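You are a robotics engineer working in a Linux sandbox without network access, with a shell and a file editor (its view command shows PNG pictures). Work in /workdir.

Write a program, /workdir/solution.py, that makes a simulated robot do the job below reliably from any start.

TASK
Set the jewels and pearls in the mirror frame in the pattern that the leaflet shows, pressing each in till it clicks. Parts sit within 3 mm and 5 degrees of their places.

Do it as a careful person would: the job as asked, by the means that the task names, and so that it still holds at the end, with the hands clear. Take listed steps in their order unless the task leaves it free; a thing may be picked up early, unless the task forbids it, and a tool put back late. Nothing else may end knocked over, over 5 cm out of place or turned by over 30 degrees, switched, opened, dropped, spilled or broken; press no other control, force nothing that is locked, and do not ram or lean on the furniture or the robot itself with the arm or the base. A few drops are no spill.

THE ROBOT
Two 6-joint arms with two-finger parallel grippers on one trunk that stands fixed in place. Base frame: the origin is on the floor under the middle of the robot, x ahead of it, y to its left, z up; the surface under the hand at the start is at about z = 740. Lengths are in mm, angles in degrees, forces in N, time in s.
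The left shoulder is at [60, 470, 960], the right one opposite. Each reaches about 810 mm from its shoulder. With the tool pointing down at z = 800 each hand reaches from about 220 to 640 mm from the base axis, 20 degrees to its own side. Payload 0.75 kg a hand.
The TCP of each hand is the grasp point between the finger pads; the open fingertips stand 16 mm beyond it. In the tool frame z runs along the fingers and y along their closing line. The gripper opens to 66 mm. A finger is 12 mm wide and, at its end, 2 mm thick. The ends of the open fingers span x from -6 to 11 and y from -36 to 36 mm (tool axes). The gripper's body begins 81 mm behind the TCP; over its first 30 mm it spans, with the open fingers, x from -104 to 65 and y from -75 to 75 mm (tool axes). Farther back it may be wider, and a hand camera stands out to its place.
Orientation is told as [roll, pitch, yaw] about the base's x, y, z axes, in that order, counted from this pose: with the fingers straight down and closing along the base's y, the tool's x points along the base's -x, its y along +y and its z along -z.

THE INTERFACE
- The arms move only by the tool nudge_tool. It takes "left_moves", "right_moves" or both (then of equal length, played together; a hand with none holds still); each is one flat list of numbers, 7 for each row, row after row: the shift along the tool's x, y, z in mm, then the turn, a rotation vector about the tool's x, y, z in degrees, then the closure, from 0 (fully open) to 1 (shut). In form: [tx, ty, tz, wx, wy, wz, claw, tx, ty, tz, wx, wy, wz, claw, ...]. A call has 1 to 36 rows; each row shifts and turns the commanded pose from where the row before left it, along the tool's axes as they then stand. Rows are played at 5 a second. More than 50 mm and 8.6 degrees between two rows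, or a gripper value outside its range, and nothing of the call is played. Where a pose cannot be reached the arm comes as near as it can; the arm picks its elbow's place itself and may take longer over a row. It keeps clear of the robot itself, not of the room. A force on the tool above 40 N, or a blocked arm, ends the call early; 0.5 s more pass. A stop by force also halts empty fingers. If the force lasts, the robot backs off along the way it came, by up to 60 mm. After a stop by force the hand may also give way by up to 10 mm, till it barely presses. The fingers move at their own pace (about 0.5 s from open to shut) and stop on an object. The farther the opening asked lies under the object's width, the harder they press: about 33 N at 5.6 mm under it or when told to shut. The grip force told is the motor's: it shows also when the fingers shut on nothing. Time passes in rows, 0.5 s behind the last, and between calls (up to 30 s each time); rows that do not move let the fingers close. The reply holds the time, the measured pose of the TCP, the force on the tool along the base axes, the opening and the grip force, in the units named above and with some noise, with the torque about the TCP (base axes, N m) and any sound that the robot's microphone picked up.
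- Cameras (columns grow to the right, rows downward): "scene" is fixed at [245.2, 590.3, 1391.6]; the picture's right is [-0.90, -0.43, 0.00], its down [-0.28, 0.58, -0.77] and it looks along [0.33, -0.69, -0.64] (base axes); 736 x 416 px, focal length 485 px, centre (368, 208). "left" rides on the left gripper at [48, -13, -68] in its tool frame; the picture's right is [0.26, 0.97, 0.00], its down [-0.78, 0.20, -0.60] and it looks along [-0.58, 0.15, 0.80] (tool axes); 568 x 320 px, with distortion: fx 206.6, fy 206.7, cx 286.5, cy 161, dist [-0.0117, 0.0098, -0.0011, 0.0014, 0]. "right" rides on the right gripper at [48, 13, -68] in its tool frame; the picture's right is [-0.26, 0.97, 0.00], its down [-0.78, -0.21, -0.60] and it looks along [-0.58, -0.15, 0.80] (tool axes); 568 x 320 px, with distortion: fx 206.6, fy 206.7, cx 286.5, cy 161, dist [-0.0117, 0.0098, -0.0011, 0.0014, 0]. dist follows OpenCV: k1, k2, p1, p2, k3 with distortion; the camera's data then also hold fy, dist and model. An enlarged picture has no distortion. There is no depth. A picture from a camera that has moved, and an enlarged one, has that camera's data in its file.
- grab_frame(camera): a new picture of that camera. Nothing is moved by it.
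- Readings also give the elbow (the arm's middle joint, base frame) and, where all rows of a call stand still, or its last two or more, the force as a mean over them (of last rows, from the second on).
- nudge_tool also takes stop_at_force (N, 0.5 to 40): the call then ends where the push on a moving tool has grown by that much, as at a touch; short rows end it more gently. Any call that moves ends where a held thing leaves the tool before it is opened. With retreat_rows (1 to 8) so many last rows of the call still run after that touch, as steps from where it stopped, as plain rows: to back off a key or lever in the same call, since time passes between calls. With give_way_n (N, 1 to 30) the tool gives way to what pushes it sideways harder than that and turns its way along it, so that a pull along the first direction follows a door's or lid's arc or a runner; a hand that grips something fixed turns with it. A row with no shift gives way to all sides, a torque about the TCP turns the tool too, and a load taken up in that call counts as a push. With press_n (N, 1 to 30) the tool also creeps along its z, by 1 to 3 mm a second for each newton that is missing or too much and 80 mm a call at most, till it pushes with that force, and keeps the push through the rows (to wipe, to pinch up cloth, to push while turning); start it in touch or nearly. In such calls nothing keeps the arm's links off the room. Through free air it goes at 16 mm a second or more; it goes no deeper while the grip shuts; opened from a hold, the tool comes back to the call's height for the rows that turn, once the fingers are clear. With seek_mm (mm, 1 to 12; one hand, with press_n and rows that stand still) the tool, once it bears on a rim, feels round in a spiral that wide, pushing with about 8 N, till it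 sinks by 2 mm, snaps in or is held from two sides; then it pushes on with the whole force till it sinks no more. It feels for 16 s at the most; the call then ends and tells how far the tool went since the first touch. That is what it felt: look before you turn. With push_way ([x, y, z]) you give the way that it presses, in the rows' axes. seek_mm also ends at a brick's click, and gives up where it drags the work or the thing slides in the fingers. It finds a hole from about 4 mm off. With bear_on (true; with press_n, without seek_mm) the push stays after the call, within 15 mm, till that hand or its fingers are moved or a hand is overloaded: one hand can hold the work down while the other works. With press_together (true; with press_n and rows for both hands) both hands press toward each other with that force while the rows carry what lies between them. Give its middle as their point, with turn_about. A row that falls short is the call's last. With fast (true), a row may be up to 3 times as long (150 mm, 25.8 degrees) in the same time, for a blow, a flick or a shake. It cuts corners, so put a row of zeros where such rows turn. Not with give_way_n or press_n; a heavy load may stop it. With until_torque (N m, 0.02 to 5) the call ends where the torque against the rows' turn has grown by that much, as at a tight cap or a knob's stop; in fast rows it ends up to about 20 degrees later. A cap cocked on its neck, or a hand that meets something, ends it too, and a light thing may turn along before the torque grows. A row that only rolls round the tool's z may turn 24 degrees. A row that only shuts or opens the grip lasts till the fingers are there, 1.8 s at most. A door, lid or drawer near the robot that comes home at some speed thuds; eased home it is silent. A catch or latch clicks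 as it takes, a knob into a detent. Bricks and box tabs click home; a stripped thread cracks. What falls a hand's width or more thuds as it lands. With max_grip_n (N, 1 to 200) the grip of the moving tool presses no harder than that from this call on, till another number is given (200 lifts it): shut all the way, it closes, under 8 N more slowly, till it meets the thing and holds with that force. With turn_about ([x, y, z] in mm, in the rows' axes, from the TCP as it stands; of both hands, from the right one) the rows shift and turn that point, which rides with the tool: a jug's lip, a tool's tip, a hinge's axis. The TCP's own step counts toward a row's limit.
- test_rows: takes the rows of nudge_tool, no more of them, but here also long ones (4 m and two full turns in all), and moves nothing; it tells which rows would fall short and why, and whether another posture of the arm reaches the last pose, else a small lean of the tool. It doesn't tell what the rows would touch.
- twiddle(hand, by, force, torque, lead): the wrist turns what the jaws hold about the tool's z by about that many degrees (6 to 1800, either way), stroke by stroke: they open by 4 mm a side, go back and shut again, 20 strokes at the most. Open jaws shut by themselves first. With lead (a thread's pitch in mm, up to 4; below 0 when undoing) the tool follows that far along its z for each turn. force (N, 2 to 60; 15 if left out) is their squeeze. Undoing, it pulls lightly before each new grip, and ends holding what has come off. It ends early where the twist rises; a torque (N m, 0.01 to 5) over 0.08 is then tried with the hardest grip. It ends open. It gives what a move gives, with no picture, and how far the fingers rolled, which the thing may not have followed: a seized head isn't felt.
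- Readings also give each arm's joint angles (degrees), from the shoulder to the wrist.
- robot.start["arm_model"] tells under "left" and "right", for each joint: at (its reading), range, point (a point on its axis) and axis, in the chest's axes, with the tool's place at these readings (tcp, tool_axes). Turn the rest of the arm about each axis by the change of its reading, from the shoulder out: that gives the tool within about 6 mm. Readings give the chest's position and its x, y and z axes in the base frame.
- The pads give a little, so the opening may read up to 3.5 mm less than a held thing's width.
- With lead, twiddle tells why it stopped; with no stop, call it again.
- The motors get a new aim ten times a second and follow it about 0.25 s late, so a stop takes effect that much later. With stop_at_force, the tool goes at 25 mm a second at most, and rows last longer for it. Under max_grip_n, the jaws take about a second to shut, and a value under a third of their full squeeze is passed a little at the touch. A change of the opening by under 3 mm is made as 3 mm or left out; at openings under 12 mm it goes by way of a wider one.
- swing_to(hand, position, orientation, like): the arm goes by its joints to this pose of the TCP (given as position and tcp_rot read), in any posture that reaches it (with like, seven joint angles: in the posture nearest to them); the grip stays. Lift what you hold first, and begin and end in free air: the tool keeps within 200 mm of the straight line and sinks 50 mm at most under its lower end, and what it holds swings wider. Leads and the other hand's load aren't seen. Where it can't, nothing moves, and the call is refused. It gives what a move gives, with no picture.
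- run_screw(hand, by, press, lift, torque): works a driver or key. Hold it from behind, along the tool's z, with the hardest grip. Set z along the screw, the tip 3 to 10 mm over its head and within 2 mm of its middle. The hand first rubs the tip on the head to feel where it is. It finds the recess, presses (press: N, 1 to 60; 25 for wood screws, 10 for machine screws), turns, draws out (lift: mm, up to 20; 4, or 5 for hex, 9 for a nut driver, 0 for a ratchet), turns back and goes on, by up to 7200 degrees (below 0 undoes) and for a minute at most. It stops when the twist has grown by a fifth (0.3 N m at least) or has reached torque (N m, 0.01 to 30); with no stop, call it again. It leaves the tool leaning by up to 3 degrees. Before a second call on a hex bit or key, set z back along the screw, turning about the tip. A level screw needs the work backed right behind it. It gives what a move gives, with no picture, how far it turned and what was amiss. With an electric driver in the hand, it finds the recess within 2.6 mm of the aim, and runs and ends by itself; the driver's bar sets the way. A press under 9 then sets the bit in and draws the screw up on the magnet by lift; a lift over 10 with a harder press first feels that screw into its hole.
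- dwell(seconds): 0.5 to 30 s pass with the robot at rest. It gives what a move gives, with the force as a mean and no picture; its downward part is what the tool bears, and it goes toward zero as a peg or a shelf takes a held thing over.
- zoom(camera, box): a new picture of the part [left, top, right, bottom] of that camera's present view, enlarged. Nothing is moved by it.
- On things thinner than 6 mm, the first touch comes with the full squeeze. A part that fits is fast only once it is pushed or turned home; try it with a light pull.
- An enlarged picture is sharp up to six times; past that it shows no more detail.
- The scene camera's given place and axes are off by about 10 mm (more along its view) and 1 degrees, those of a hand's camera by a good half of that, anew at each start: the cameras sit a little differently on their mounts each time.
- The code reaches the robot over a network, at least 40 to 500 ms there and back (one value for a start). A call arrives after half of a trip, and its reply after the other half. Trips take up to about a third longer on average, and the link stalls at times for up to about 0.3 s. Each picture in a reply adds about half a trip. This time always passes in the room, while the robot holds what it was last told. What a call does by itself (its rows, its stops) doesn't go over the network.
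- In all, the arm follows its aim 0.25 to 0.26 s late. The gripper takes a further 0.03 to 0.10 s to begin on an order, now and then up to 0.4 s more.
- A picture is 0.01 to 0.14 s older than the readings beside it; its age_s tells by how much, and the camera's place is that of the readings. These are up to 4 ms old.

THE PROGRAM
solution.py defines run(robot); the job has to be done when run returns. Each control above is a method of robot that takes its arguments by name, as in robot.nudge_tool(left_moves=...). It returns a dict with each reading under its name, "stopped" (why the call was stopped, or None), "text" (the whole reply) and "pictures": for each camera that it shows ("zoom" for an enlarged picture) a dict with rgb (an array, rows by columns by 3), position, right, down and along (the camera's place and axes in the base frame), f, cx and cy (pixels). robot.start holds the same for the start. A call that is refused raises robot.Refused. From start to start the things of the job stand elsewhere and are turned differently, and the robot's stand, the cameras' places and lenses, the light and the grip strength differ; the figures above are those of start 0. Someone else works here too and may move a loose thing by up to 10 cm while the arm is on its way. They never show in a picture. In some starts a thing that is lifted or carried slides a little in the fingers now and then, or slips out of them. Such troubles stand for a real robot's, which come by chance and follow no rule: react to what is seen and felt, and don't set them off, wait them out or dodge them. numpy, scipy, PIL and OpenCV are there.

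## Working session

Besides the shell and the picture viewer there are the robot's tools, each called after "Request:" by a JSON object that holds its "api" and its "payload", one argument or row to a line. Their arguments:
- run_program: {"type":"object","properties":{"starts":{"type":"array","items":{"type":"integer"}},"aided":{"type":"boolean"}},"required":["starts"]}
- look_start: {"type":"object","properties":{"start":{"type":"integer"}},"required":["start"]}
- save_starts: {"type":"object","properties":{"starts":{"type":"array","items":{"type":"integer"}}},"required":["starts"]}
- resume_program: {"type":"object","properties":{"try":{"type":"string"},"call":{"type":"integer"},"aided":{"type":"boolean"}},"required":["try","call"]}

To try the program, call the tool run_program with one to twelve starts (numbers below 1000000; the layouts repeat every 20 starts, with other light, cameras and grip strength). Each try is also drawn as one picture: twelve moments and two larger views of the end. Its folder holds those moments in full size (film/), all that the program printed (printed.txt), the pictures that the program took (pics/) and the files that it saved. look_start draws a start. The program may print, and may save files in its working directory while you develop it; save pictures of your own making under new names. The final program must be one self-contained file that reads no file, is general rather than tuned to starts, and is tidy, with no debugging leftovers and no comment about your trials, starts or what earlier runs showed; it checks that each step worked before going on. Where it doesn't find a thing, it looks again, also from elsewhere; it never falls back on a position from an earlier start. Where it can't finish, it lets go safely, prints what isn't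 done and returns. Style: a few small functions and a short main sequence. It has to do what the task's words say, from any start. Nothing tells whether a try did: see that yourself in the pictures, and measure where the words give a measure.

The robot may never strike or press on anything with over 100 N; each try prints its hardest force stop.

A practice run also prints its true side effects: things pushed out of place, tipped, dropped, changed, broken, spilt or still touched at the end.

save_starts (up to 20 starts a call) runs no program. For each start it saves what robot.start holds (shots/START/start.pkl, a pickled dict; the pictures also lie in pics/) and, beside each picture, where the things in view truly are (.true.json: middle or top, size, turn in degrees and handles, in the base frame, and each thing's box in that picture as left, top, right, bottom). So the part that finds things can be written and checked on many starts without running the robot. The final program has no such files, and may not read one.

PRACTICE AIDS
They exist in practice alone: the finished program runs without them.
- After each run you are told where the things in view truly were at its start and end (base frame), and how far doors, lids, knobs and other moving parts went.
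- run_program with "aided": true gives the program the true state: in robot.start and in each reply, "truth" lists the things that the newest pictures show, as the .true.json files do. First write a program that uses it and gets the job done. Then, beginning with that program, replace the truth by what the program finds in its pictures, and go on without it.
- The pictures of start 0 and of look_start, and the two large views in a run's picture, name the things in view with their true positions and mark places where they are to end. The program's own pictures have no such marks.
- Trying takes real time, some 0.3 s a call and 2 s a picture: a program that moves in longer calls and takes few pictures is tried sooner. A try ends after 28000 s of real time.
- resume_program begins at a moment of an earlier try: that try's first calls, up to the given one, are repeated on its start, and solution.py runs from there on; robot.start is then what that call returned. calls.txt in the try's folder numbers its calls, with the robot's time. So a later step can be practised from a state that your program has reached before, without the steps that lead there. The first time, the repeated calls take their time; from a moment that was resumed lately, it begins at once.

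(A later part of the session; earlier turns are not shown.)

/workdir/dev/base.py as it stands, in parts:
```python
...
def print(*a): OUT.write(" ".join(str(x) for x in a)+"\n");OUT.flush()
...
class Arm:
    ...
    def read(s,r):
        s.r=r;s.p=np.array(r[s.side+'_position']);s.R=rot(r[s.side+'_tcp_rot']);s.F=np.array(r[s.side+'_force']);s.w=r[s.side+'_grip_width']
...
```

```bash
cd /workdir && cat > dev/m9.py <<'EOF'
import glob,re,numpy as np,sys
np.set_printoptions(precision=1,suppress=True,linewidth=200)
V=lambda s,k: np.array(re.search(k+r' ?\[(.*?)\]',s).group(1).split(),float)
rows={}
for f in sorted(glob.glob(f'/workdir/runs/{sys.argv[1]}_*/out.txt')):
    L=open(f).read().split('\n'); per={}
    for i,l in enumerate(L):
        if l.startswith('====='): w=l.split(); side,kind=w[1],w[2]
        if l.startswith('take'): az=float(re.findall(r'az(-?\d+)',l)[1]); tilt=int(re.findall(r't(\d+)\)',l)[1])
        if l.startswith('   foot'): foot=V(l,'foot'); t0=tip; seq=[]; gh=V(l,'height')
        if l.startswith('.'):
            tip=V(l,'tip')
            if l.startswith(('.touch','.press')) and 'foot' in globals(): seq.append((l[1:6],foot+tip-t0))
        if l.startswith('   pressed True'):
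            a=np.radians(az); R=np.array([[np.cos(a),np.sin(a),0],[-np.sin(a),np.cos(a),0],[0,0,1]])
            T=[s for k,s in seq if k=='touch']; P=[s for k,s in seq if k=='press']
            r=np.r_[R@T[-1],R@P[0],R@P[-1]]
            rows.setdefault(kind,[]).append(r); per.setdefault(side,[]).append(r)
    print(f.split('/')[-2],{s:np.mean(v,0)[3:6] for s,v in per.items()})
for k,v in rows.items(): print(k,len(v),'mean',np.mean(v,0),'sd',np.std(v,0))
EOF
python3 dev/m9.py '01[01]'
```

```text
010_start0 {'right': array([ 0.9, -0.5, -3.7]), 'left': array([ 0.6,  0.1, -2.1])}
010_start3 {'left': array([ 0.7,  0.1, -3.5]), 'right': array([ 0.5, -0.6, -2.5])}
011_start1 {'left': array([ 0.7, -0.1, -2.7]), 'right': array([ 0.5,  0.2, -3.5])}
011_start10 {'left': array([ 0.4, -0.1, -3.3]), 'right': array([ 0.5, -0.3, -3.3])}
011_start2 {'left': array([ 0.4,  0.2, -3.2]), 'right': array([ 0.9, -0.3, -3.5])}
011_start4 {'left': array([ 0. ,  0. , -3.1]), 'right': array([ 0.6, -0.1, -3.7])}
011_start5 {'left': array([ 0.5,  0.1, -3.1]), 'right': array([ 0.6, -0.1, -3.2])}
011_start6 {'left': array([ 0.2,  0.2, -3.3]), 'right': array([ 0.9,  0.1, -3.5])}
011_start7 {'left': array([ 0.2, -0. , -3.4]), 'right': array([ 0.8, -0.2, -3.3])}
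011_start9 {'right': array([ 0.8, -0.3, -3.3]), 'left': array([ 0.1, -0. , -2.8])}
purple 39 mean [ 0.9  0.2 -1.9  0.5  0.  -3.4  0.4  0.1 -4.4] sd [0.7 0.8 1.5 0.7 0.6 1.2 0.7 0.5 1.1]
pearl 43 mean [ 1.1 -0.  -1.4  0.1 -0.  -2.6 -0.5  0.  -4. ] sd [0.9 0.4 1.6 0.7 0.3 1.  1.  0.2 1.3]
pink 27 mean [ 1.7 -0.2 -2.6  1.  -0.2 -3.5  0.2 -0.3 -4.9] sd [0.7 0.4 1.5 0.5 0.4 0.9 0.7 0.4 1.2]
blue 36 mean [ 1.4 -0.1 -2.2  0.7 -0.1 -3.5  0.5 -0.1 -4.3] sd [0.8 0.2 1.4 0.5 0.3 0.6 0.5 0.2 0.5]
```

```bash
cd /workdir && show(){ awk -v p="$2" 'index($0,p){c++} c>=1{print; if(/^LOST/) exit}' runs/$1/out.txt | grep -v '^.settle\|^.lower\|^.rise\|^.travel' | cut -c1-${3:-230} | tail -${4:-6}; echo; }; show 011_start4 "left pearl [551.4 280"; show 011_start5 "left purple [478.9"; show 011_start7 "right blue [ 557.4 -244.8" 400; show 011_start7 "right blue [542.2 -97.7" ; show 011_start10 "right pink [ 551.2 -299.4]" 330; grep -n "=====\|spot" runs/011_start2/out.txt | sed -n '20,44p' | cut -c1-200
```

```text
===== left pearl [551.4 280. ] (-2, 0)
   spot 8 [] d083
   jewel [550.1 277.8 755.8] [-1.3 -2.2  0.3  0.1  0.   0.3] 0.11 in hand [10.1 -2.1 78.5] d084 pear(550,215,759 y-90 t0)
.grip l 369 tip [549.3 280.3 818.7] lag [ -1.9   0.  -11.   -0.3   1.2   0.2] F [11.4 -3.4 -4.1] w 45.60
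LOST purp(417,77,769 y179 t0) pear(574,-47,770 y-73 t0) pink(485,275,758 y-90 t0) pear(493,-85,770 y-96 t0) purp(577,73,769 y-91 t0) blue(550,-175,758 y-90 t0) blue(485,155,758 y-90 t0) pear(550,215,759 y-90 t0) pink(550,-295,758 

===== left purple [478.9 223.3] (-2, 2)
   spot 14 [('pe', 551, 220), ('pe', 619, 283), ('pi', 483, 278), ('bl', 483, 160)] d037
   jewel [468.6 225.1 748.7] [-10.3   1.8  -0.9   0.   -0.    2.2] 0.06 in hand [16.3  7.  80.3] d038 purp(431,231,758 y-90 t0)
.grip l 220 tip [474.8 218.9 813.6] lag [ 0.6  1.1 -8.2  0.4  0.6  0.1] F [ 8.5 -4.4 -4.1] w 45.80
LOST purp(431,231,758 y-90 t0) pear(615,-235,759 y-90 t0) pink(485,275,758 y-90 t0) pear(615,275,759 y-90 t0) purp(414,-82,769 y179 t0) blue(550,-175,758 y-90 t0) blue(485,155,758 y-90 t0) pear(550,275,759 y-90 t0) pear(550,215,75

===== right blue [ 557.4 -244.8] (-2, -1)
   spot 3 [] d228
   jewel [ 554.9 -243.9  748.7] [-2.5  0.9  0.3  0.   0.  -0.1] 0.06 in hand [-2.6  1.2 66.9] d229 blue(550,-235,758 y-90 t0)
.grip r 1100 tip [ 547.1 -249.1  799.8] lag [-0.4  0.5 -3.3  0.2  0.1  0.3] F [-10.7  -5.5   0.8] w 45.50
LOST purp(411,76,769 y-180 t0) pear(571,-44,770 y-73 t0) pink(451,76,769 y-112 t0) pear(411,-4,770 y-141 t0) purp(411,-84,769 y180 t0) blue(411,36,769 y-66 t0) blue(531,76,769 y-92 t0) pear(491,76,770 y-112 t0) pear(571,36,770 y-85 t0) pink(571,-4,769 y-122 t0) pink(451,-84,769 y-66 t0) purp(571,-84,769 y-91 t0) blue(550,-235,758 y-90 t0) pear(491,-84,770 y-157 t0) blue(531,-84,769 y-80 t0) purp(5

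===== right blue [542.2 -97.7] (-2, -1)
   spot 3 [('pu', 577, 118)] d230
   jewel [539.9 -96.1 749.3] [-2.3  1.7  0.9 -0.   0.  -0.4] 0.09 in hand [ 3.8  2.9 67.5] d231 blue(531,-84,769 y-80 t0)
.grip r 1105 tip [ 539.7 -110.3  799. ] lag [ 0.6 -0.2 -3.7 -0.3 -0.  -0.2] F [-11.8  -8.5   0.3] w 45.50
LOST purp(411,76,769 y-180 t0) pear(571,-44,770 y-73 t0) pink(451,76,769 y-112 t0) pear(411,-4,770 y-141 t0) purp(411,-84,769 y180 t0) blue(411,36,769 y-66 t0) blue(531,76,769 y-92 t0) pear(491,76,770 y-112 t0) pear(571,36,770 y-8

===== right pink [ 551.2 -299.4] (-1, -2)
   spot 5 [('bl', 545, -228)] d146
   jewel [ 550.9 -301.   751. ] [-0.3 -1.6  0.1 -0.   0.   0.7] 0.02 in hand [  4.8 -10.5  82.2] d147 pink(485,-295,758 y-90 t0)
.grip r 627 tip [ 544.4 -293.4  816.8] lag [ -4.1   1.7 -14.9  -0.    1.7  -0.2] F [13.1  4.8 -4.1] w 46.20
LOST purp(417,73,769 y-178 t0) pear(581,-41,770 y-69 t0) pink(457,74,769 y-111 t0) pear(503,-84,770 y-96 t0) purp(423,-87,769 y-178 t0) blue(550,-175,758 y-90 t0) blue(485,155,758 y-90 t0) pear(497,76,770 y-111 t0) pear(420,-7,770 y-116 t0) pink(579,-1,770 y-16 t0) pink(485,-295,758 y-90 t0) purp(582,-81,769 y-89 t0) blue(550,-2

417:===== left pearl [556.1 215.5] (0, 2)
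419:   spot 9 [('pe', 550, 212), ('pe', 550, 274)] d097
467:===== left pink [487.9 273.6] (-1, 2)
469:   spot 8 [('pe', 553, 273), ('pi', 485, 272)] d108
508:===== right pink [ 553.  -297.5] (2, 0)
510:   spot 7 [('pi', 546, -298)] d117
551:===== right pink [ 487.3 -297.3] (-1, -2)
553:   spot 6 [('pi', 482, -297)] d126
591:===== right blue [ 551.8 -176.8] (-2, 1)
593:   spot 5 [('bl', 547, -237), ('bl', 547, -178)] d135
637:===== right blue [ 489.9 -234.4] (1, -2)
639:   spot 4 [('bl', 481, -239)] d146
684:===== right blue [ 546.9 -237.3] (-2, -1)
686:   spot 3 [('bl', 547, -239)] d157
726:===== left blue [489.  152.7] (1, 2)
728:   spot 2 [('pe', 553, 276), ('bl', 483, 151)] d166
771:===== back [62.4  1.4 -0. ] [492.1  -9.3 763.2   0.6]
807:===== back [55.8  6.2 -0. ] [498.6 -14.1 763.1   3. ]
836:===== back [ 5.7 -0.1 -0. ] [548.8  -7.8 763.2   2.4]
```

```bash
cd /workdir && cat > dev/m10.py <<'EOF'
import glob,re,numpy as np,sys
np.set_printoptions(precision=1,suppress=True,linewidth=200)
V=lambda s,k: np.array(re.search(k+r' ?\[(.*?)\]',s).group(1).split(),float)
for f in sorted(glob.glob(f'/workdir/runs/{sys.argv[1]}_*/out.txt')):
    L=open(f).read().split('\n'); prev=None; held=False
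    for l in L:
        if l.startswith('====='): head=l[6:50]; prev=None; held=False
        if l.startswith('.grip') : held=float(l.split(' w ')[1].split()[0])<26; prev=None
        if l.startswith('   pressed'): held=False
        if l.startswith('   jewel') and held:
            h=V(l,'in hand'); t=re.search(r' t(\d+)\)',l); sup=float(l.split('] ')[2].split()[0])
            if prev is not None and (np.abs(h-prev).max()>1.3 or (t and int(t.group(1))>3) or sup<.3): print(f.split('/')[-2],head,prev,'->',h,sup,l[l.index(' d'):])
            prev=h
EOF
python3 dev/m10.py '01[01]'
```

```text
010_start0 right blue [ 561.3 -244.4] (-2, -1) [ 2.8 -0.2 21. ] -> [ 2.6 -0.3 21.2] 0.29  d162
010_start3 right pearl [ 620.5 -229.6] (0, -2) [ 3.7  0.1 22.2] -> [ 4.   0.6 21.7] 0.25  d082
011_start1 left purple [553.  142.3] (2, 2) [ 9.9 -0.1 21.3] -> [ 8.9  0.8 24.1] 0.44  d017 purp(585,75,785 y-94 t1)
011_start1 left purple [618.5 201.7] (-2, -2) [ 9.8 -0.2 21. ] -> [ 9.1 -0.5 23.5] 0.54  d030 purp(415,-74,786 y175 t2)
011_start1 right blue [ 548.9 -186.5] (-2, 1) [ 6.4 -0.2 23.5] -> [ 6.5 -0.3 23.5] 0.28  d166 blue(418,44,779 y-66 t2)
011_start1 right blue [ 484.6 -245.1] (1, -2) [ 4.4 -0.2 22. ] -> [ 4.1 -0.2 22.6] 0.27  d174 blue(529,-86,782 y-80 t1)
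011_start1 right blue [ 484.6 -245.1] (1, -2) [ 4.1 -0.2 22.6] -> [ 4.1 -0.1 22.5] 0.26  d176 blue(528,-87,777 y-80 t1)
011_start1 right blue [ 484.6 -245.1] (1, -2) [ 4.1 -0.1 22.5] -> [ 4.3 -0.3 22.2] 0.23  d178 blue(526,-85,776 y-80 t1)
011_start1 right blue [ 484.6 -245.1] (1, -2) [ 4.  -0.1 22.4] -> [ 4.2 -0.1 22. ] 0.25  d182 blue(526,-87,777 y-80 t1)
011_start1 right blue [ 484.6 -245.1] (1, -2) [ 4.2 -0.1 22. ] -> [ 4.5 -0.4 21.9] 0.21  d184 blue(528,-85,777 y-80 t3)
011_start1 right blue [ 484.6 -245.1] (1, -2) [ 4.5 -0.4 21.9] -> [ 4.3 -0.2 21.8] 0.23  d186 blue(529,-86,779 y-80 t2)
011_start1 right blue [ 543.4 -245.6] (-2, -1) [ 3.4 -0.3 23. ] -> [ 3.3 -0.3 23.5] 0.28  d193 blue(417,-34,788 y-64 t1)
011_start5 left pearl [548.9 216.6] (-2, 0) [ 3.5 -0.2 22.8] -> [ 4.9 -0.1 20.8] 0.57  d095 pear(417,0,787 y-116 t1)
011_start5 right blue [ 548.9 -172. ] (-2, 1) [ 6.5 -0.2 23.1] -> [ 6.2  0.  23.2] 0.21  d164 blue(416,38,787 y-82 t0)
011_start5 right blue [ 548.9 -172. ] (-2, 1) [ 6.2  0.  23.2] -> [ 6.3  0.  23.3] 0.24  d166 blue(415,39,777 y-82 t0)
011_start6 left purple [551.9 151.7] (2, 2) [ 9.6 -0.2 22.7] -> [ 8.7  0.2 24. ] 0.49  d030 purp(574,75,785 y-92 t0)
011_start6 left pearl [552.2 217.6] (0, 2) [ 2.2  0.3 23.1] -> [ 4.2 -0.1 20.4] 0.5  d114 pear(495,80,792 y-105 t0)
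011_start6 right blue [ 545.9 -236.1] (-2, -1) [ 3.3  0.  22.9] -> [ 3.  -0.2 23.3] 0.27  d174 blue(412,-40,788 y-53 t1)
011_start6 right blue [ 545.9 -236.1] (-2, -1) [ 3.  -0.2 23.3] -> [ 3.3 -0.2 23.1] 0.25  d176 blue(408,-40,775 y-53 t1)
011_start6 right blue [ 545.9 -236.1] (-2, -1) [ 3.3 -0.2 23.1] -> [ 2.9  0.1 23.7] 0.27  d178 blue(409,-40,776 y-53 t0)
011_start7 left pearl [611.1 162.6] (0, -2) [10.9  0.  21.5] -> [11.8  0.4 21.3] 0.3  d078 pear(489,-88,790 y-166 t5)
011_start7 left pearl [611.1 162.6] (0, -2) [11.8  0.4 21.3] -> [12.5  0.3 21. ] 0.44  d080 pear(493,-86,777 y-163 t4)
011_start9 left purple [620.2 210.9] (-2, -2) [10.   0.3 22.9] -> [10.5  0.4 24.5] 0.56  d046 purp(404,-77,777 y179 t5)
011_start9 left purple [496.3 207.7] (-2, 2) [ 2.6 -0.6 22. ] -> [ 1.9 -0.  24.1] 0.58  d055 purp(414,83,774 y-93 t1)
011_start9 right blue [ 498.7 -252.2] (-2, 1) [ 5.9 -0.3 23.8] -> [ 6.1 -0.2 23.4] 0.26  d163 blue(409,42,777 y-64 t0)
011_start9 right blue [ 560.4 -176.9] (1, -2) [ 5.1 -0.2 22.3] -> [ 5.2 -0.2 22.5] 0.26  d174 blue(522,-84,777 y-81 t0)
011_start9 right blue [ 560.4 -176.9] (1, -2) [ 5.2 -0.2 22.5] -> [ 5.2 -0.2 22.6] 0.29  d176 blue(523,-85,777 y-81 t0)
011_start9 right blue [ 556. -236.] (-2, -1) [ 2.5 -0.1 22.4] -> [ 2.4 -0.3 22.9] 0.27  d183 blue(405,-39,784 y-64 t1)
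```

```bash
cd /workdir; ls; ls dev; wc -l dev/p1.py dev/p2.py dev/dbg.py
```

```text
__pycache__
dev
pics
runs
shots
solution.py
start0
tmp
base.py
build.sh
c0.py
dbg.py
e1.py
e2.py
e3.py
e4.py
e5.py
e6.py
m1.py
m10.py
m2.py
m3.py
m4.py
m5.py
m6.py
m7.py
m8.py
m9.py
mont.py
off.py
p1.py
p2.py
sum.py
t1.py
t2.py
t3.py
t4.py
t5.py
t6.py
t7.py
t8.py
ut.py
v0.py
  473 dev/p1.py
  670 dev/p2.py
   52 dev/dbg.py
 1195 total
```

```bash
cd /workdir; cat dev/p1.py
```

```text
"""Sets the jewels and pearls in the mirror frame in the pattern that the leaflet shows.

The scene camera reads the leaflet and finds the frame and the loose jewels. The frame is drawn
within easy reach; each jewel is taken, aimed and pressed under the eye of a hand camera till it
snaps; then the frame is pushed back. Poses are 4 x 4 matrices in the base frame; a step is a
shift (mm) followed by a rotation vector (degrees).
"""
import itertools
from collections import Counter, namedtuple

import cv2
import numpy as np
from numpy.linalg import inv, norm
from scipy.ndimage import gaussian_filter1d, maximum_filter1d
from scipy.optimize import linear_sum_assignment
from scipy.spatial.transform import Rotation

# The kit. The frame's origin is its middle, level with the rims; its x points to the crest.
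STEPS = ("purple", "pearl", "pink", "blue")
SOCKETS = [s for s in itertools.product(range(-2, 3), repeat=2) if 2 in np.abs(s)]
PITCH, HALF_FRAME, RIM_HEIGHT, MIRROR_DEPTH, SEAT_DEPTH = 40.0, 100.0, 14.0, 2.0, 3.5
ROUND_RIM, SQUARE_RIM, HALF_RIM = 14.65, 14.1, 1.0
HUES = {"pink": 26, "purple": 57, "blue": 152}  # directions in the plane of log(R/G), log(B/G)
YAWS = {"purple": (0, 22, -22, 45), "pearl": (0,), "pink": (0, 15), "blue": (0, 15)}  # worth trying in a fit

# The robot.
TIP = np.array([7.5, 0, 16])  # the fingertips' corner that is lowest when the tool leans out
DOWN = np.diag([-1.0, 1, -1])
UP = np.array([0.0, 0, 1])
TABLE = 740.0
STIFFNESS = np.array([1100, 5500, 5000, 500, 800, 300])  # of the joints, N mm for each degree
FRICTION = np.array([0.1, 0.85, 0.5, 0.15, 0.15, 0.15])  # degrees by which each joint trails
OFFSETS = (0.7, 0.7, 0.7, 2.5, 2.5, 2.5, 0.5, 0.5, 0.5, 2, 2, 2, 0.6, 0.6, 0.6)  # see Arm.predict

# The way of working.
WORK_SPOT = np.array([495.0, 0])  # with its middle here, every socket of the frame is within reach
TILTS = np.arange(0, 38, 2)  # how far the tool may lean out
GRIP_HEIGHT = 6.5  # of the fingertips over a jewel's foot
CARRY_HEIGHT = 30.0  # of the fingertips over the rims
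WIDE, LOOSE = 46.0, 33.0  # openings to go round a jewel and to let it go

Jewel = namedtuple("Jewel", "kind pose")
Fit = namedtuple("Fit", "support pose step information")
Stance = namedtuple("Stance", "cost azimuth tilt")


class Stuck(Exception):
    """The job can't go on."""


# ---------------------------------------------------------------- geometry

def pose(rotation=np.eye(3), position=(0, 0, 0)):
    T = np.eye(4)
    T[:3, :3], T[:3, 3] = rotation, position
    return T


def turn(vector):
    return Rotation.from_rotvec(vector, degrees=True).as_matrix()


def upright(position, yaw=0.0):
    return pose(turn(UP * yaw), position)


def heading(vector):
    return np.degrees(np.arctan2(vector[1], vector[0]))


def lean(T):
    return np.degrees(np.arccos(np.clip(T[2, 2], -1, 1)))


def gap(A, B):
    return norm(A[:2, 3] - B[:2, 3])


def apply(T, points):
    return np.asarray(points, float) @ T[:3, :3].T + T[:3, 3]


def unit(v):
    return v / norm(v, axis=-1, keepdims=True)


def shifted(T, shift):
    return pose(T[:3, :3], T[:3, 3] + shift)


def stepped(T, step, pivot):
    R = turn(step[3:])
    return pose(R, pivot - R @ pivot + step[:3]) @ T


def difference(A, B, point):
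    """The step that takes pose B to pose A, at a point that rides with them."""
    rotation = Rotation.from_matrix(A[:3, :3] @ B[:3, :3].T).as_rotvec(degrees=True)
    return np.r_[apply(A, point) - apply(B, point), rotation]


def spread(*deviations):
    return np.diag(np.square(deviations))


def ring(radius, z, count, phase=0):
    a = np.radians(phase + np.arange(count) * 360 / count)
    return np.stack([radius * np.cos(a), radius * np.sin(a), np.full(count, z)], -1)


def jewel_shape(kind):
    """Corner points of a jewel that stands on the origin."""
    if kind == "purple":
        return np.array([[sx * a * half, sy * b * half, z]
                         for half, z in ((11.5, 0), (11.5, 12.5), (9.3, 16.2), (6, 19))
                         for a, b in ((1, 0.852), (0.852, 1)) for sx in (-1, 1) for sy in (-1, 1)])
    if kind == "pearl":
        dome = [ring(12 * np.cos(a) ** 1.21, 11.7 + 9.3 * np.sin(a) ** 1.21, 36)
                for a in np.radians(np.arange(0, 90, 9))]
        return np.vstack([ring(12, 0, 36)] + dome)
    return np.vstack([ring(12.1, 0, 12), ring(12.1, 12.1, 12), ring(9.5, 16.6, 12, 15), ring(5.7, 19, 12)])


def rim_shape():
    """Points along the middle of the sockets' rims, and their outward directions."""
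    points, normals, around = [], [], ring(1, 0, 36)
    for i, j in SOCKETS:
        centre = np.array([i, j, 0]) * PITCH
        if abs(i) == abs(j):
            for n, along in itertools.product(around[::9], np.linspace(-11, 11, 9)):
                points.append(centre + SQUARE_RIM * n + along * np.cross(n, UP))
                normals.append(n)
        else:
            points += list(centre + ROUND_RIM * around)
            normals += list(around)
    return np.array(points), np.array(normals)


def finger_shape(sign, opening, backs, thick=0.17):
    """Corner points of a finger in the tool frame, at these distances behind its end."""
    return np.array([[2.5 + a * (5.6 + 0.3 * b), sign * (opening / 2 + y), 16.6 - b]
                     for b in backs for a in (-1, 1) for y in (-0.6, 1.9 + thick * b)])


SHAPES = {kind: jewel_shape(kind) for kind in STEPS}
RIMS = rim_shape()


# ---------------------------------------------------------------- pictures

def camera_pose(picture):
    u, _, v = np.linalg.svd(np.array([picture["right"], picture["down"], picture["along"]], float).T)
    return pose(u @ v, picture["position"])


class View:
    """A picture with its camera's pose and a mask of what is not hidden in it."""

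    def __init__(self, picture, T=None):
        self.rgb = cv2.GaussianBlur(picture["rgb"].astype(np.float32), (0, 0), 0.8)
        self.raw = picture["rgb"]  #D
        self.f, self.centre = picture["f"], np.array([picture["cx"], picture["cy"]]) - 0.5
        self.T = camera_pose(picture) if T is None else T
        self.eye = self.T[:3, 3]
        self.free = np.ones(self.rgb.shape[:2], np.float32)

    def project(self, points):
        c = apply(inv(self.T), points)
        return self.centre + self.f * c[..., :2] / np.maximum(c[..., 2:], 1e-3)

    def sample(self, points):
        """The colours seen at a 2-d array of points, and whether each is in plain view."""
        uv = np.clip(self.project(points), -1e4, 1e4).astype(np.float32)
        rgb, free = (cv2.remap(image, uv[..., 0], uv[..., 1], cv2.INTER_LINEAR) for image in (self.rgb, self.free))
        return rgb, free > 0.99

    def shows(self, place):
        """Whether a jewel standing there would be in plain view."""
        steep = norm(place[:2] - self.eye[:2]) < 2.7 * (self.eye[2] - place[2])
        return steep and self.sample(place + np.array([ring(14, 0, 8), ring(14, 20, 8)]))[1].all()

    def hide(self, points):
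        points = points[apply(inv(self.T), points)[:, 2] > 5]
        if len(points) > 2:
            cv2.fillConvexPoly(self.free, cv2.convexHull(np.round(self.project(points)).astype(np.int32)), 0)

    def from_above(self, z, cell):
        """The reachable part of the plane at height z as a map: its points, colours and mask."""
        x, y = np.mgrid[250:800:cell, -550:550:cell]
        points = np.stack([x, y, np.full_like(x, z)], -1)
        rgb, free = self.sample(points)
        return points, balanced(rgb, rgb[free]), free


def chroma(rgb):
    log = np.log(rgb + 12)
    return log[..., [0, 2]] - log[..., 1:2]


def balanced(rgb, surroundings):
    """Takes out the colour cast, given surroundings that are mostly grey."""
    cast = np.clip(np.median(chroma(surroundings.reshape(-1, 3)), axis=0), -0.25, 0.25)
    return (rgb + 12) * np.exp([-cast[0], 0, -cast[1]]).astype(np.float32) - 11


def likeness(rgb, kind, strict=3.0):
    """How much each colour looks like gold, like white or like a coloured jewel, from 0 to 1."""
    c = chroma(rgb)
    if kind == "gold":
        return np.clip((-c[..., 1] - 0.22) / 0.2, 0, 1)
    if kind == "pearl":
        return np.clip((0.3 - norm(c, axis=-1)) / 0.1, 0, 1)
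    along, across = np.moveaxis(c @ turn(UP * HUES[kind])[:2, :2], -1, 0)
    return np.clip((along - strict * abs(across) - 0.05) / 0.2, 0, 1)


def disc(size):
    return cv2.getStructuringElement(cv2.MORPH_ELLIPSE, (size, size))


def blobs(mask, least, most):
    """Middles (column, row) and boxes' sizes of the patches with an area in this range."""
    _, _, stats, middles = cv2.connectedComponentsWithStats(mask.astype(np.uint8))
    keep = [k for k in range(1, len(stats)) if least <= stats[k, 4] <= most]
    return middles[keep], stats[keep, 2:4]


def find_frame(view, z):
    """The rough pose of the frame: the best match of a gold border with a crest, or None."""
    cell = 2.5
    points, rgb, free = view.from_above(z, cell)
    gold = ((likeness(rgb, "gold") - 0.4) * free).astype(np.float32)
    grid = np.stack(np.mgrid[-165:165.1:cell, -165:165.1:cell], -1)
    best = (0.2, None)
    for yaw in range(0, 360, 4):
        x, y = np.moveaxis(grid @ turn(UP * yaw)[:2, :2], -1, 0)
        out = np.maximum(abs(x), abs(y))
        plate = (out > 60) & (out < HALF_FRAME) | (x > HALF_FRAME) & (np.hypot(x - 88, y) < 42)
        template = np.where(plate, 1.0, -1.0 * ((out > HALF_FRAME) & (out < 132)))
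        match = cv2.filter2D(gold, -1, template / plate.sum(), borderType=cv2.BORDER_CONSTANT)
        if match.max() > best[0]:
            best = (match.max(), upright(points.reshape(-1, 3)[match.argmax()], yaw))
    note("   find_frame", best[0])  #D
    return best[1]


def find_jewels(view, z):
    """Kinds and rough places of the jewel-sized patches on the plane at height z."""
    points, rgb, free = view.from_above(z + 11, 1.0)
    light = np.clip(rgb.mean(-1), 0, 255).astype(np.uint8)
    found = []
    for kind in STEPS:
        mask = (likeness(rgb, kind) > 0.5) & free
        if kind == "pearl":
            mask &= light > 1.35 * cv2.morphologyEx(light, cv2.MORPH_OPEN, disc(37)) + 10
        mask = cv2.morphologyEx(mask.astype(np.uint8), cv2.MORPH_CLOSE, disc(3))
        for (column, row), size in zip(*blobs(cv2.morphologyEx(mask, cv2.MORPH_OPEN, disc(11)), 200, 1400)):
            around = np.round(ring(size.max() / 2 + 9, 0, 24)[:, :2] + [row, column]).astype(int)
            around = light[tuple(np.clip(around, 0, np.array(light.shape) - 1).T)]
            alone = np.percentile(around, 90) < 0.7 * light[int(row), int(column)]
            if size.min() > 14 and size.max() < 70 and (alone or kind != "pearl"):
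                found.append((kind, points[0, 0] + [row, column, -11]))
    return found


def colourful_spots(view):
    """The picture's places (column, row) where gold and all the jewels' colours lie close together."""
    rgb = balanced(view.rgb, view.rgb[view.rgb.mean(-1) > np.percentile(view.rgb.mean(-1), 85)])
    mix = np.prod([cv2.GaussianBlur(likeness(rgb, kind, 1.0), (0, 0), 10) for kind in ("gold", *HUES)], 0)
    mix *= cv2.GaussianBlur(rgb.mean(-1), (0, 0), 20) ** 6
    rows, columns = np.nonzero((mix == cv2.dilate(mix, disc(41))) & (mix > 0))
    return np.stack([columns, rows], -1)[np.argsort(-mix[rows, columns])[:3]]


def read_pattern(view):
    """Finds the leaflet's drawing of the full frame by its purple corners: {socket: kind}, or None."""
    rgb = balanced(view.rgb, view.rgb[view.rgb.mean(-1) > np.percentile(view.rgb.mean(-1), 70)])
    maps = {kind: cv2.blur(likeness(rgb, kind), (3, 3)) for kind in STEPS + ("gold",)}
    corners = blobs(maps["purple"] > 0.5, 8, 2500)[0]
    best = (0.0, None)
    for a, b, d in itertools.permutations(corners, 3):
        (bx, by), (dx, dy) = b - a, d - a
        sides = sorted([np.hypot(bx, by), np.hypot(dx, dy)])
        if sides[1] > 2.5 * sides[0] or bx * dy - by * dx < 0.5 * sides[0] * sides[1]:
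            continue
        gaps = norm(corners - (b + d - a), axis=1)
        if gaps.min() < 0.25 * sides[0]:
            H = cv2.getPerspectiveTransform(np.float32([[2, 2], [2, -2], [-2, -2], [-2, 2]]),
                                            np.float32([a, b, corners[gaps.argmin()], d]))
            best = max(best, rate_drawing(maps, H), key=lambda rated: rated[0])
    note("   pattern", best[0])  #D
    return best[1]


def rate_drawing(maps, H):
    """How well the grid H covers a full frame with its crest ahead, and the pattern that it shows."""
    def at(kind, spots):
        uv = cv2.perspectiveTransform(np.float32([spots]), H)
        return cv2.remap(maps[kind], uv[..., 0], uv[..., 1], cv2.INTER_LINEAR)[0]

    votes = np.array([at(kind, SOCKETS) for kind in STEPS])
    beyond = np.array([[x, y] for x in (2.65, 2.8, 2.95) for y in (-0.4, 0, 0.4)])
    crest = [at("gold", beyond @ turn(UP * yaw)[:2, :2]).mean() for yaw in (0, 90, 180, 270)]
    border = at("gold", [[s * 2.35, t] for s in (-1, 1) for t in (-1.5, -0.5, 0.5, 1.5)]).mean()
    if votes.max(0).min() < 0.4 or border < 0.4 or crest[0] < max(crest[1:]) + 0.15:
        return 0.0, None
    return votes.max(0).mean() + border + crest[0], {s: STEPS[k] for s, k in zip(SOCKETS, votes.argmax(0))}


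def find_mount(view, opening):
    """The camera's true pose in the tool frame, from the open fingertips against a light ground."""
    x, y = np.mgrid[30:-10:-0.1, -55:55:0.1]
    rgb, free = view.sample(np.stack([x, y, np.full_like(x, TIP[2])], -1))
    grey = rgb.mean(-1)
    dark = free & (grey < 0.55 * np.median(grey[free & (abs(y) < 15)]))
    corners, offsets = [], np.arange(-9.5, 10) / 10
    for sign in (-1, 1):
        count, labels, stats, _ = cv2.connectedComponentsWithStats((dark & (y * sign > 12)).astype(np.uint8))
        if count < 2:
            return None
        inward = np.where(labels == 1 + stats[1:, 4].argmax(), x - 0.5 * sign * y, -np.inf)
        i, j = np.unravel_index(inward.argmax(), x.shape)
        if not 10 <= i < len(x) - 60 or abs(y[i, j]) > 50:
            return None
        across = np.diff(grey[i + 10:i + 60, j - 10:j + 11].mean(0)) ** 2
        along = np.diff(grey[i - 10:i + 11, j + sign * 8 - 2:j + sign * 8 + 3].mean(1)) ** 2
        corners.append([x[i, j] - along @ offsets / along.sum(), y[i, j] + across @ offsets / across.sum(), TIP[2]])
    a, b = np.array(corners) - view.eye
    twist, scale = 90 - heading(b - a), opening / norm(b - a)
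    if abs(twist) > 5 or abs(scale - 1) > 0.2:
        return None
    return pose(turn(UP * twist) @ view.T[:3, :3], TIP - turn(UP * twist) @ (a + b) / 2 * scale)


# ---------------------------------------------------------------- fitting shapes to edges

def align(scores, offsets, J, noise, cov, centre, blur, tries):
    """The step that lays model points on their edges.

    scores[p, k] tells how much of an edge lies offsets[k] from point p; J turns a step into the
    points' offsets; centre and cov describe the step's prior. Several first guesses are refined
    from coarse to fine. Gives the best step, the trust in each point and the information gained.
    """
    prior, rows, cell = inv(cov), np.arange(len(J)), offsets[1] - offsets[0]
    steps = np.random.default_rng(0).standard_normal((tries, 6)) @ np.linalg.cholesky(cov).T + centre
    steps[0] = 0
    JJ = (J[:, :, None] * J[:, None]).reshape(len(J), 36)
    for width in np.geomspace(blur, cell, 6):
        kernel = np.exp(-0.5 * ((offsets[:, None] - offsets) / width) ** 2)
        mass = scores @ kernel
        mean, trust = (scores * offsets) @ kernel / (mass + 1e-9), mass / (mass + 0.6)
        trust[:, [0, -1]] = 0
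        for _ in range(4):
            at = np.clip(np.round((steps @ J.T - offsets[0]) / cell).astype(int), 0, len(offsets) - 1)
            weight = trust[rows, at] / (width ** 2 + noise ** 2) / 3
            H = (weight @ JJ).reshape(-1, 6, 6) + prior
            steps = np.linalg.solve(H, ((weight * mean[rows, at]) @ J + prior @ centre)[..., None])[..., 0]
    best = (trust[rows, at].sum(1) - 0.5 * ((steps - centre) @ prior * (steps - centre)).sum(1)).argmax()
    return steps[best], trust[rows, at[best]], H[best] - prior


def refine(edges, guess, pivot, cov, rounds, total):
    """Improves a step from the guess in rounds of (reach, blur, tries); edges(pose, reach) scores the picture."""
    for reach, blur, tries in rounds:
        points, normals, noise, offsets, scores = edges(stepped(guess, total, pivot), reach)
        if len(points) < 15:
            return Fit(0.0, guess, 0 * total, None)
        J = np.hstack([normals, np.radians(np.cross(points - pivot - total[:3], normals))])
        step, trust, information = align(scores, offsets, J, noise, cov, -total, blur, tries)
        total = total + step
    support = trust.sum() / max(len(trust), 28) - 0.015 * np.log1p(total @ inv(cov) @ total)
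    return Fit(support, stepped(guess, total, pivot), total, information)


def fit(edges, guess, pivot, cov, rounds, scatter, count):
    """The best of many refinements: from the guess, from steps scattered round it, and from near the best."""
    jumps = np.random.default_rng(0).standard_normal((count, 6)) @ np.linalg.cholesky(cov + scatter).T
    best = refine(edges, guess, pivot, cov, rounds, np.zeros(6))
    for k, jump in enumerate(jumps):
        first = jump if k < count / 2 else best.step + 0.35 * jump
        best = max(best, refine(edges, guess, pivot, cov, rounds, first), key=lambda f: f.support)
    return best


def profiles(view, points, normals, tangents, offsets, width):
    """Colours along a line through each point, and where these lines are in plain view."""
    lines = points[:, None] + offsets[:, None] * normals[:, None]
    samples = [view.sample(lines + side * tangents[:, None]) for side in (0, -width, width)]
    return np.mean([rgb for rgb, _ in samples], 0), samples[0][1]


def ahead(profile, cells):
    return np.roll(profile, -cells, 1)


def rim_edges(view, frame, reach):
    """Scores for a silver band between gold across each visible piece of the rims."""
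    points, normals = apply(frame, RIMS[0]), RIMS[1] @ frame[:3, :3].T
    tangents = np.cross(normals, frame[:3, 2])
    uv = view.project(points)
    a, b = unit(view.project(points + 0.1 * tangents) - uv + 1e-9), view.project(points + 0.1 * normals) - uv
    sharpness = 10 * np.abs(a[:, 0] * b[:, 1] - a[:, 1] * b[:, 0])
    keep = (sharpness > 0.7) & view.sample(points[None])[1][0]
    points, normals, tangents, sharpness = points[keep], normals[keep], tangents[keep], sharpness[keep]
    if not keep.any():
        return points, None, None, None, None
    cell = 0.2
    offsets, half = np.arange(-reach - 2, reach + 2 + cell / 2, cell), round(HALF_RIM / cell)
    rgb, free = profiles(view, points, normals, tangents, offsets, 0.5)
    log = np.log(gaussian_filter1d(rgb, 0.7, axis=1) + 15)
    gold = log[..., 0] - log[..., 2]
    more_gold, lighter = np.gradient(gold, cell, axis=1), np.gradient(log[..., 1], cell, axis=1)

    def peaks(slope):
        strength = (slope * np.hypot(0.5, 1.5 / sharpness)[:, None] / 0.12) ** 2
        return strength / (1 + strength) * (slope / (maximum_filter1d(slope, 7, axis=1) + 1e-6)) ** 3

    outer = ahead(peaks(np.hypot(2 * np.maximum(more_gold, 0), 0.5 * lighter)), half)
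    inner = ahead(peaks(np.hypot(2 * np.maximum(-more_gold, 0), 0.7 * lighter)), -half)
    silver = np.clip((np.maximum(ahead(gold, 2 * half), ahead(gold, -2 * half)) - gold + 0.05) / 0.25, 0, 1)
    scores = silver * (0.25 * outer + 0.15 * inner + 0.6 * outer * inner) * (free & ahead(free, 2 * half))
    sight, within = unit(np.cross(points - view.eye, tangents)), abs(offsets) <= reach
    return points, sight / (sight * normals).sum(1)[:, None], 0.4 / sharpness, offsets[within], scores[:, within]


def fit_frame(view, guess, pivot, cov):
    rounds = ((9, 1.2, 60), (4, 1, 15), (2.5, 0.8, 1), (2.5, 0.4, 1))
    return fit(lambda T, reach: rim_edges(view, T, reach), guess, pivot, cov, rounds, spread(6, 6, 4, 1, 1, 1.5), 40)


def outline(view, corners):
    """Points spread evenly along the silhouette of a convex body, and their outward directions."""
    hull = corners[cv2.convexHull(view.project(corners).astype(np.float32), returnPoints=False)[:, 0]]
    hull = np.vstack([hull, hull[:1]])
    way = np.r_[0, np.cumsum(norm(np.diff(view.project(hull), axis=0), axis=1))]
    marks = (np.arange(90) + 0.5) / 90 * way[-1]
    points = np.stack([np.interp(marks, way, hull[:, k]) for k in range(3)], -1)
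    normals = unit(np.cross(points - view.eye, np.diff(hull, axis=0)[np.searchsorted(way, marks) - 1]))
    return points, normals * np.sign((normals * (points - corners.mean(0))).sum(1))[:, None]


def jewel_edges(view, kind, T, reach):
    """Scores for the border between a jewel of this kind and its background, all round it."""
    points, normals = outline(view, apply(T, SHAPES[kind]))
    keep = view.sample(points[None])[1][0]
    points, normals = points[keep], normals[keep]
    if not keep.any():
        return points, None, None, None, None
    cell, pixel = 0.1, norm(points.mean(0) - view.eye) / view.f
    offsets, k = np.arange(-reach - 1, reach + 1 + cell / 2, cell), int(np.clip(np.hypot(0.25, 2.5 * pixel) / cell, 3, 10))
    rgb, free = profiles(view, points, normals, unit(np.cross(normals, points - view.eye)), offsets, 0.3)
    rgb = gaussian_filter1d(rgb, 1, axis=1)
    slope = np.gradient(np.log(rgb + 15), axis=1) * k
    jump = norm(slope - np.median([ahead(slope, -k), ahead(slope, k), 0 * slope], axis=0), axis=-1)
    edge = jump ** 2 / (jump ** 2 + 0.06 ** 2) * (jump / (maximum_filter1d(jump, 2 * k + 1, axis=1) + 1e-6)) ** 6
    if kind == "pearl":
        light, gold = np.log(rgb.mean(-1) + 12), chroma(rgb) @ [1, -1]
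        contrast = np.maximum(ahead(light, -2 * k) - ahead(light, k), ahead(gold, k) - ahead(gold, -k))
        calm = 1 / (1 + (norm(ahead(slope, k + 1), axis=-1) / 0.06) ** 2)
        fitting = np.clip(0.4 + 3 * contrast, 0.3, 1) * (0.15 + 0.85 * calm)
    else:
        like = likeness(rgb, kind, 1.3)
        fitting = (0.1 + 0.9 * ahead(like, -k)) * (1 - 0.9 * ahead(like, k + 2))
    scores, within = edge * fitting * (ahead(free, k) & ahead(free, -k)), abs(offsets) <= reach
    return points, normals, np.full(len(points), 0.3 * pixel), offsets[within], scores[:, within]


def fit_jewel(view, kind, guess, cov, yaws=(0,)):
    reach = np.clip(1 + 2.2 * np.sqrt(cov[0, 0]), 3, 10)
    rounds = ((reach, min(reach / 3, 2), 50), (1.5, 0.5, 1), (1, 0.25, 1), (1, 0.15, 1))
    fits = [fit(lambda T, r: jewel_edges(view, kind, T, r), guess @ upright((0, 0, 0), yaw),
                apply(guess, 9 * UP), cov, rounds, spread(2, 2, 2, 1, 1, 1), 12) for yaw in yaws]
    return max(fits, key=lambda f: f.support)
```

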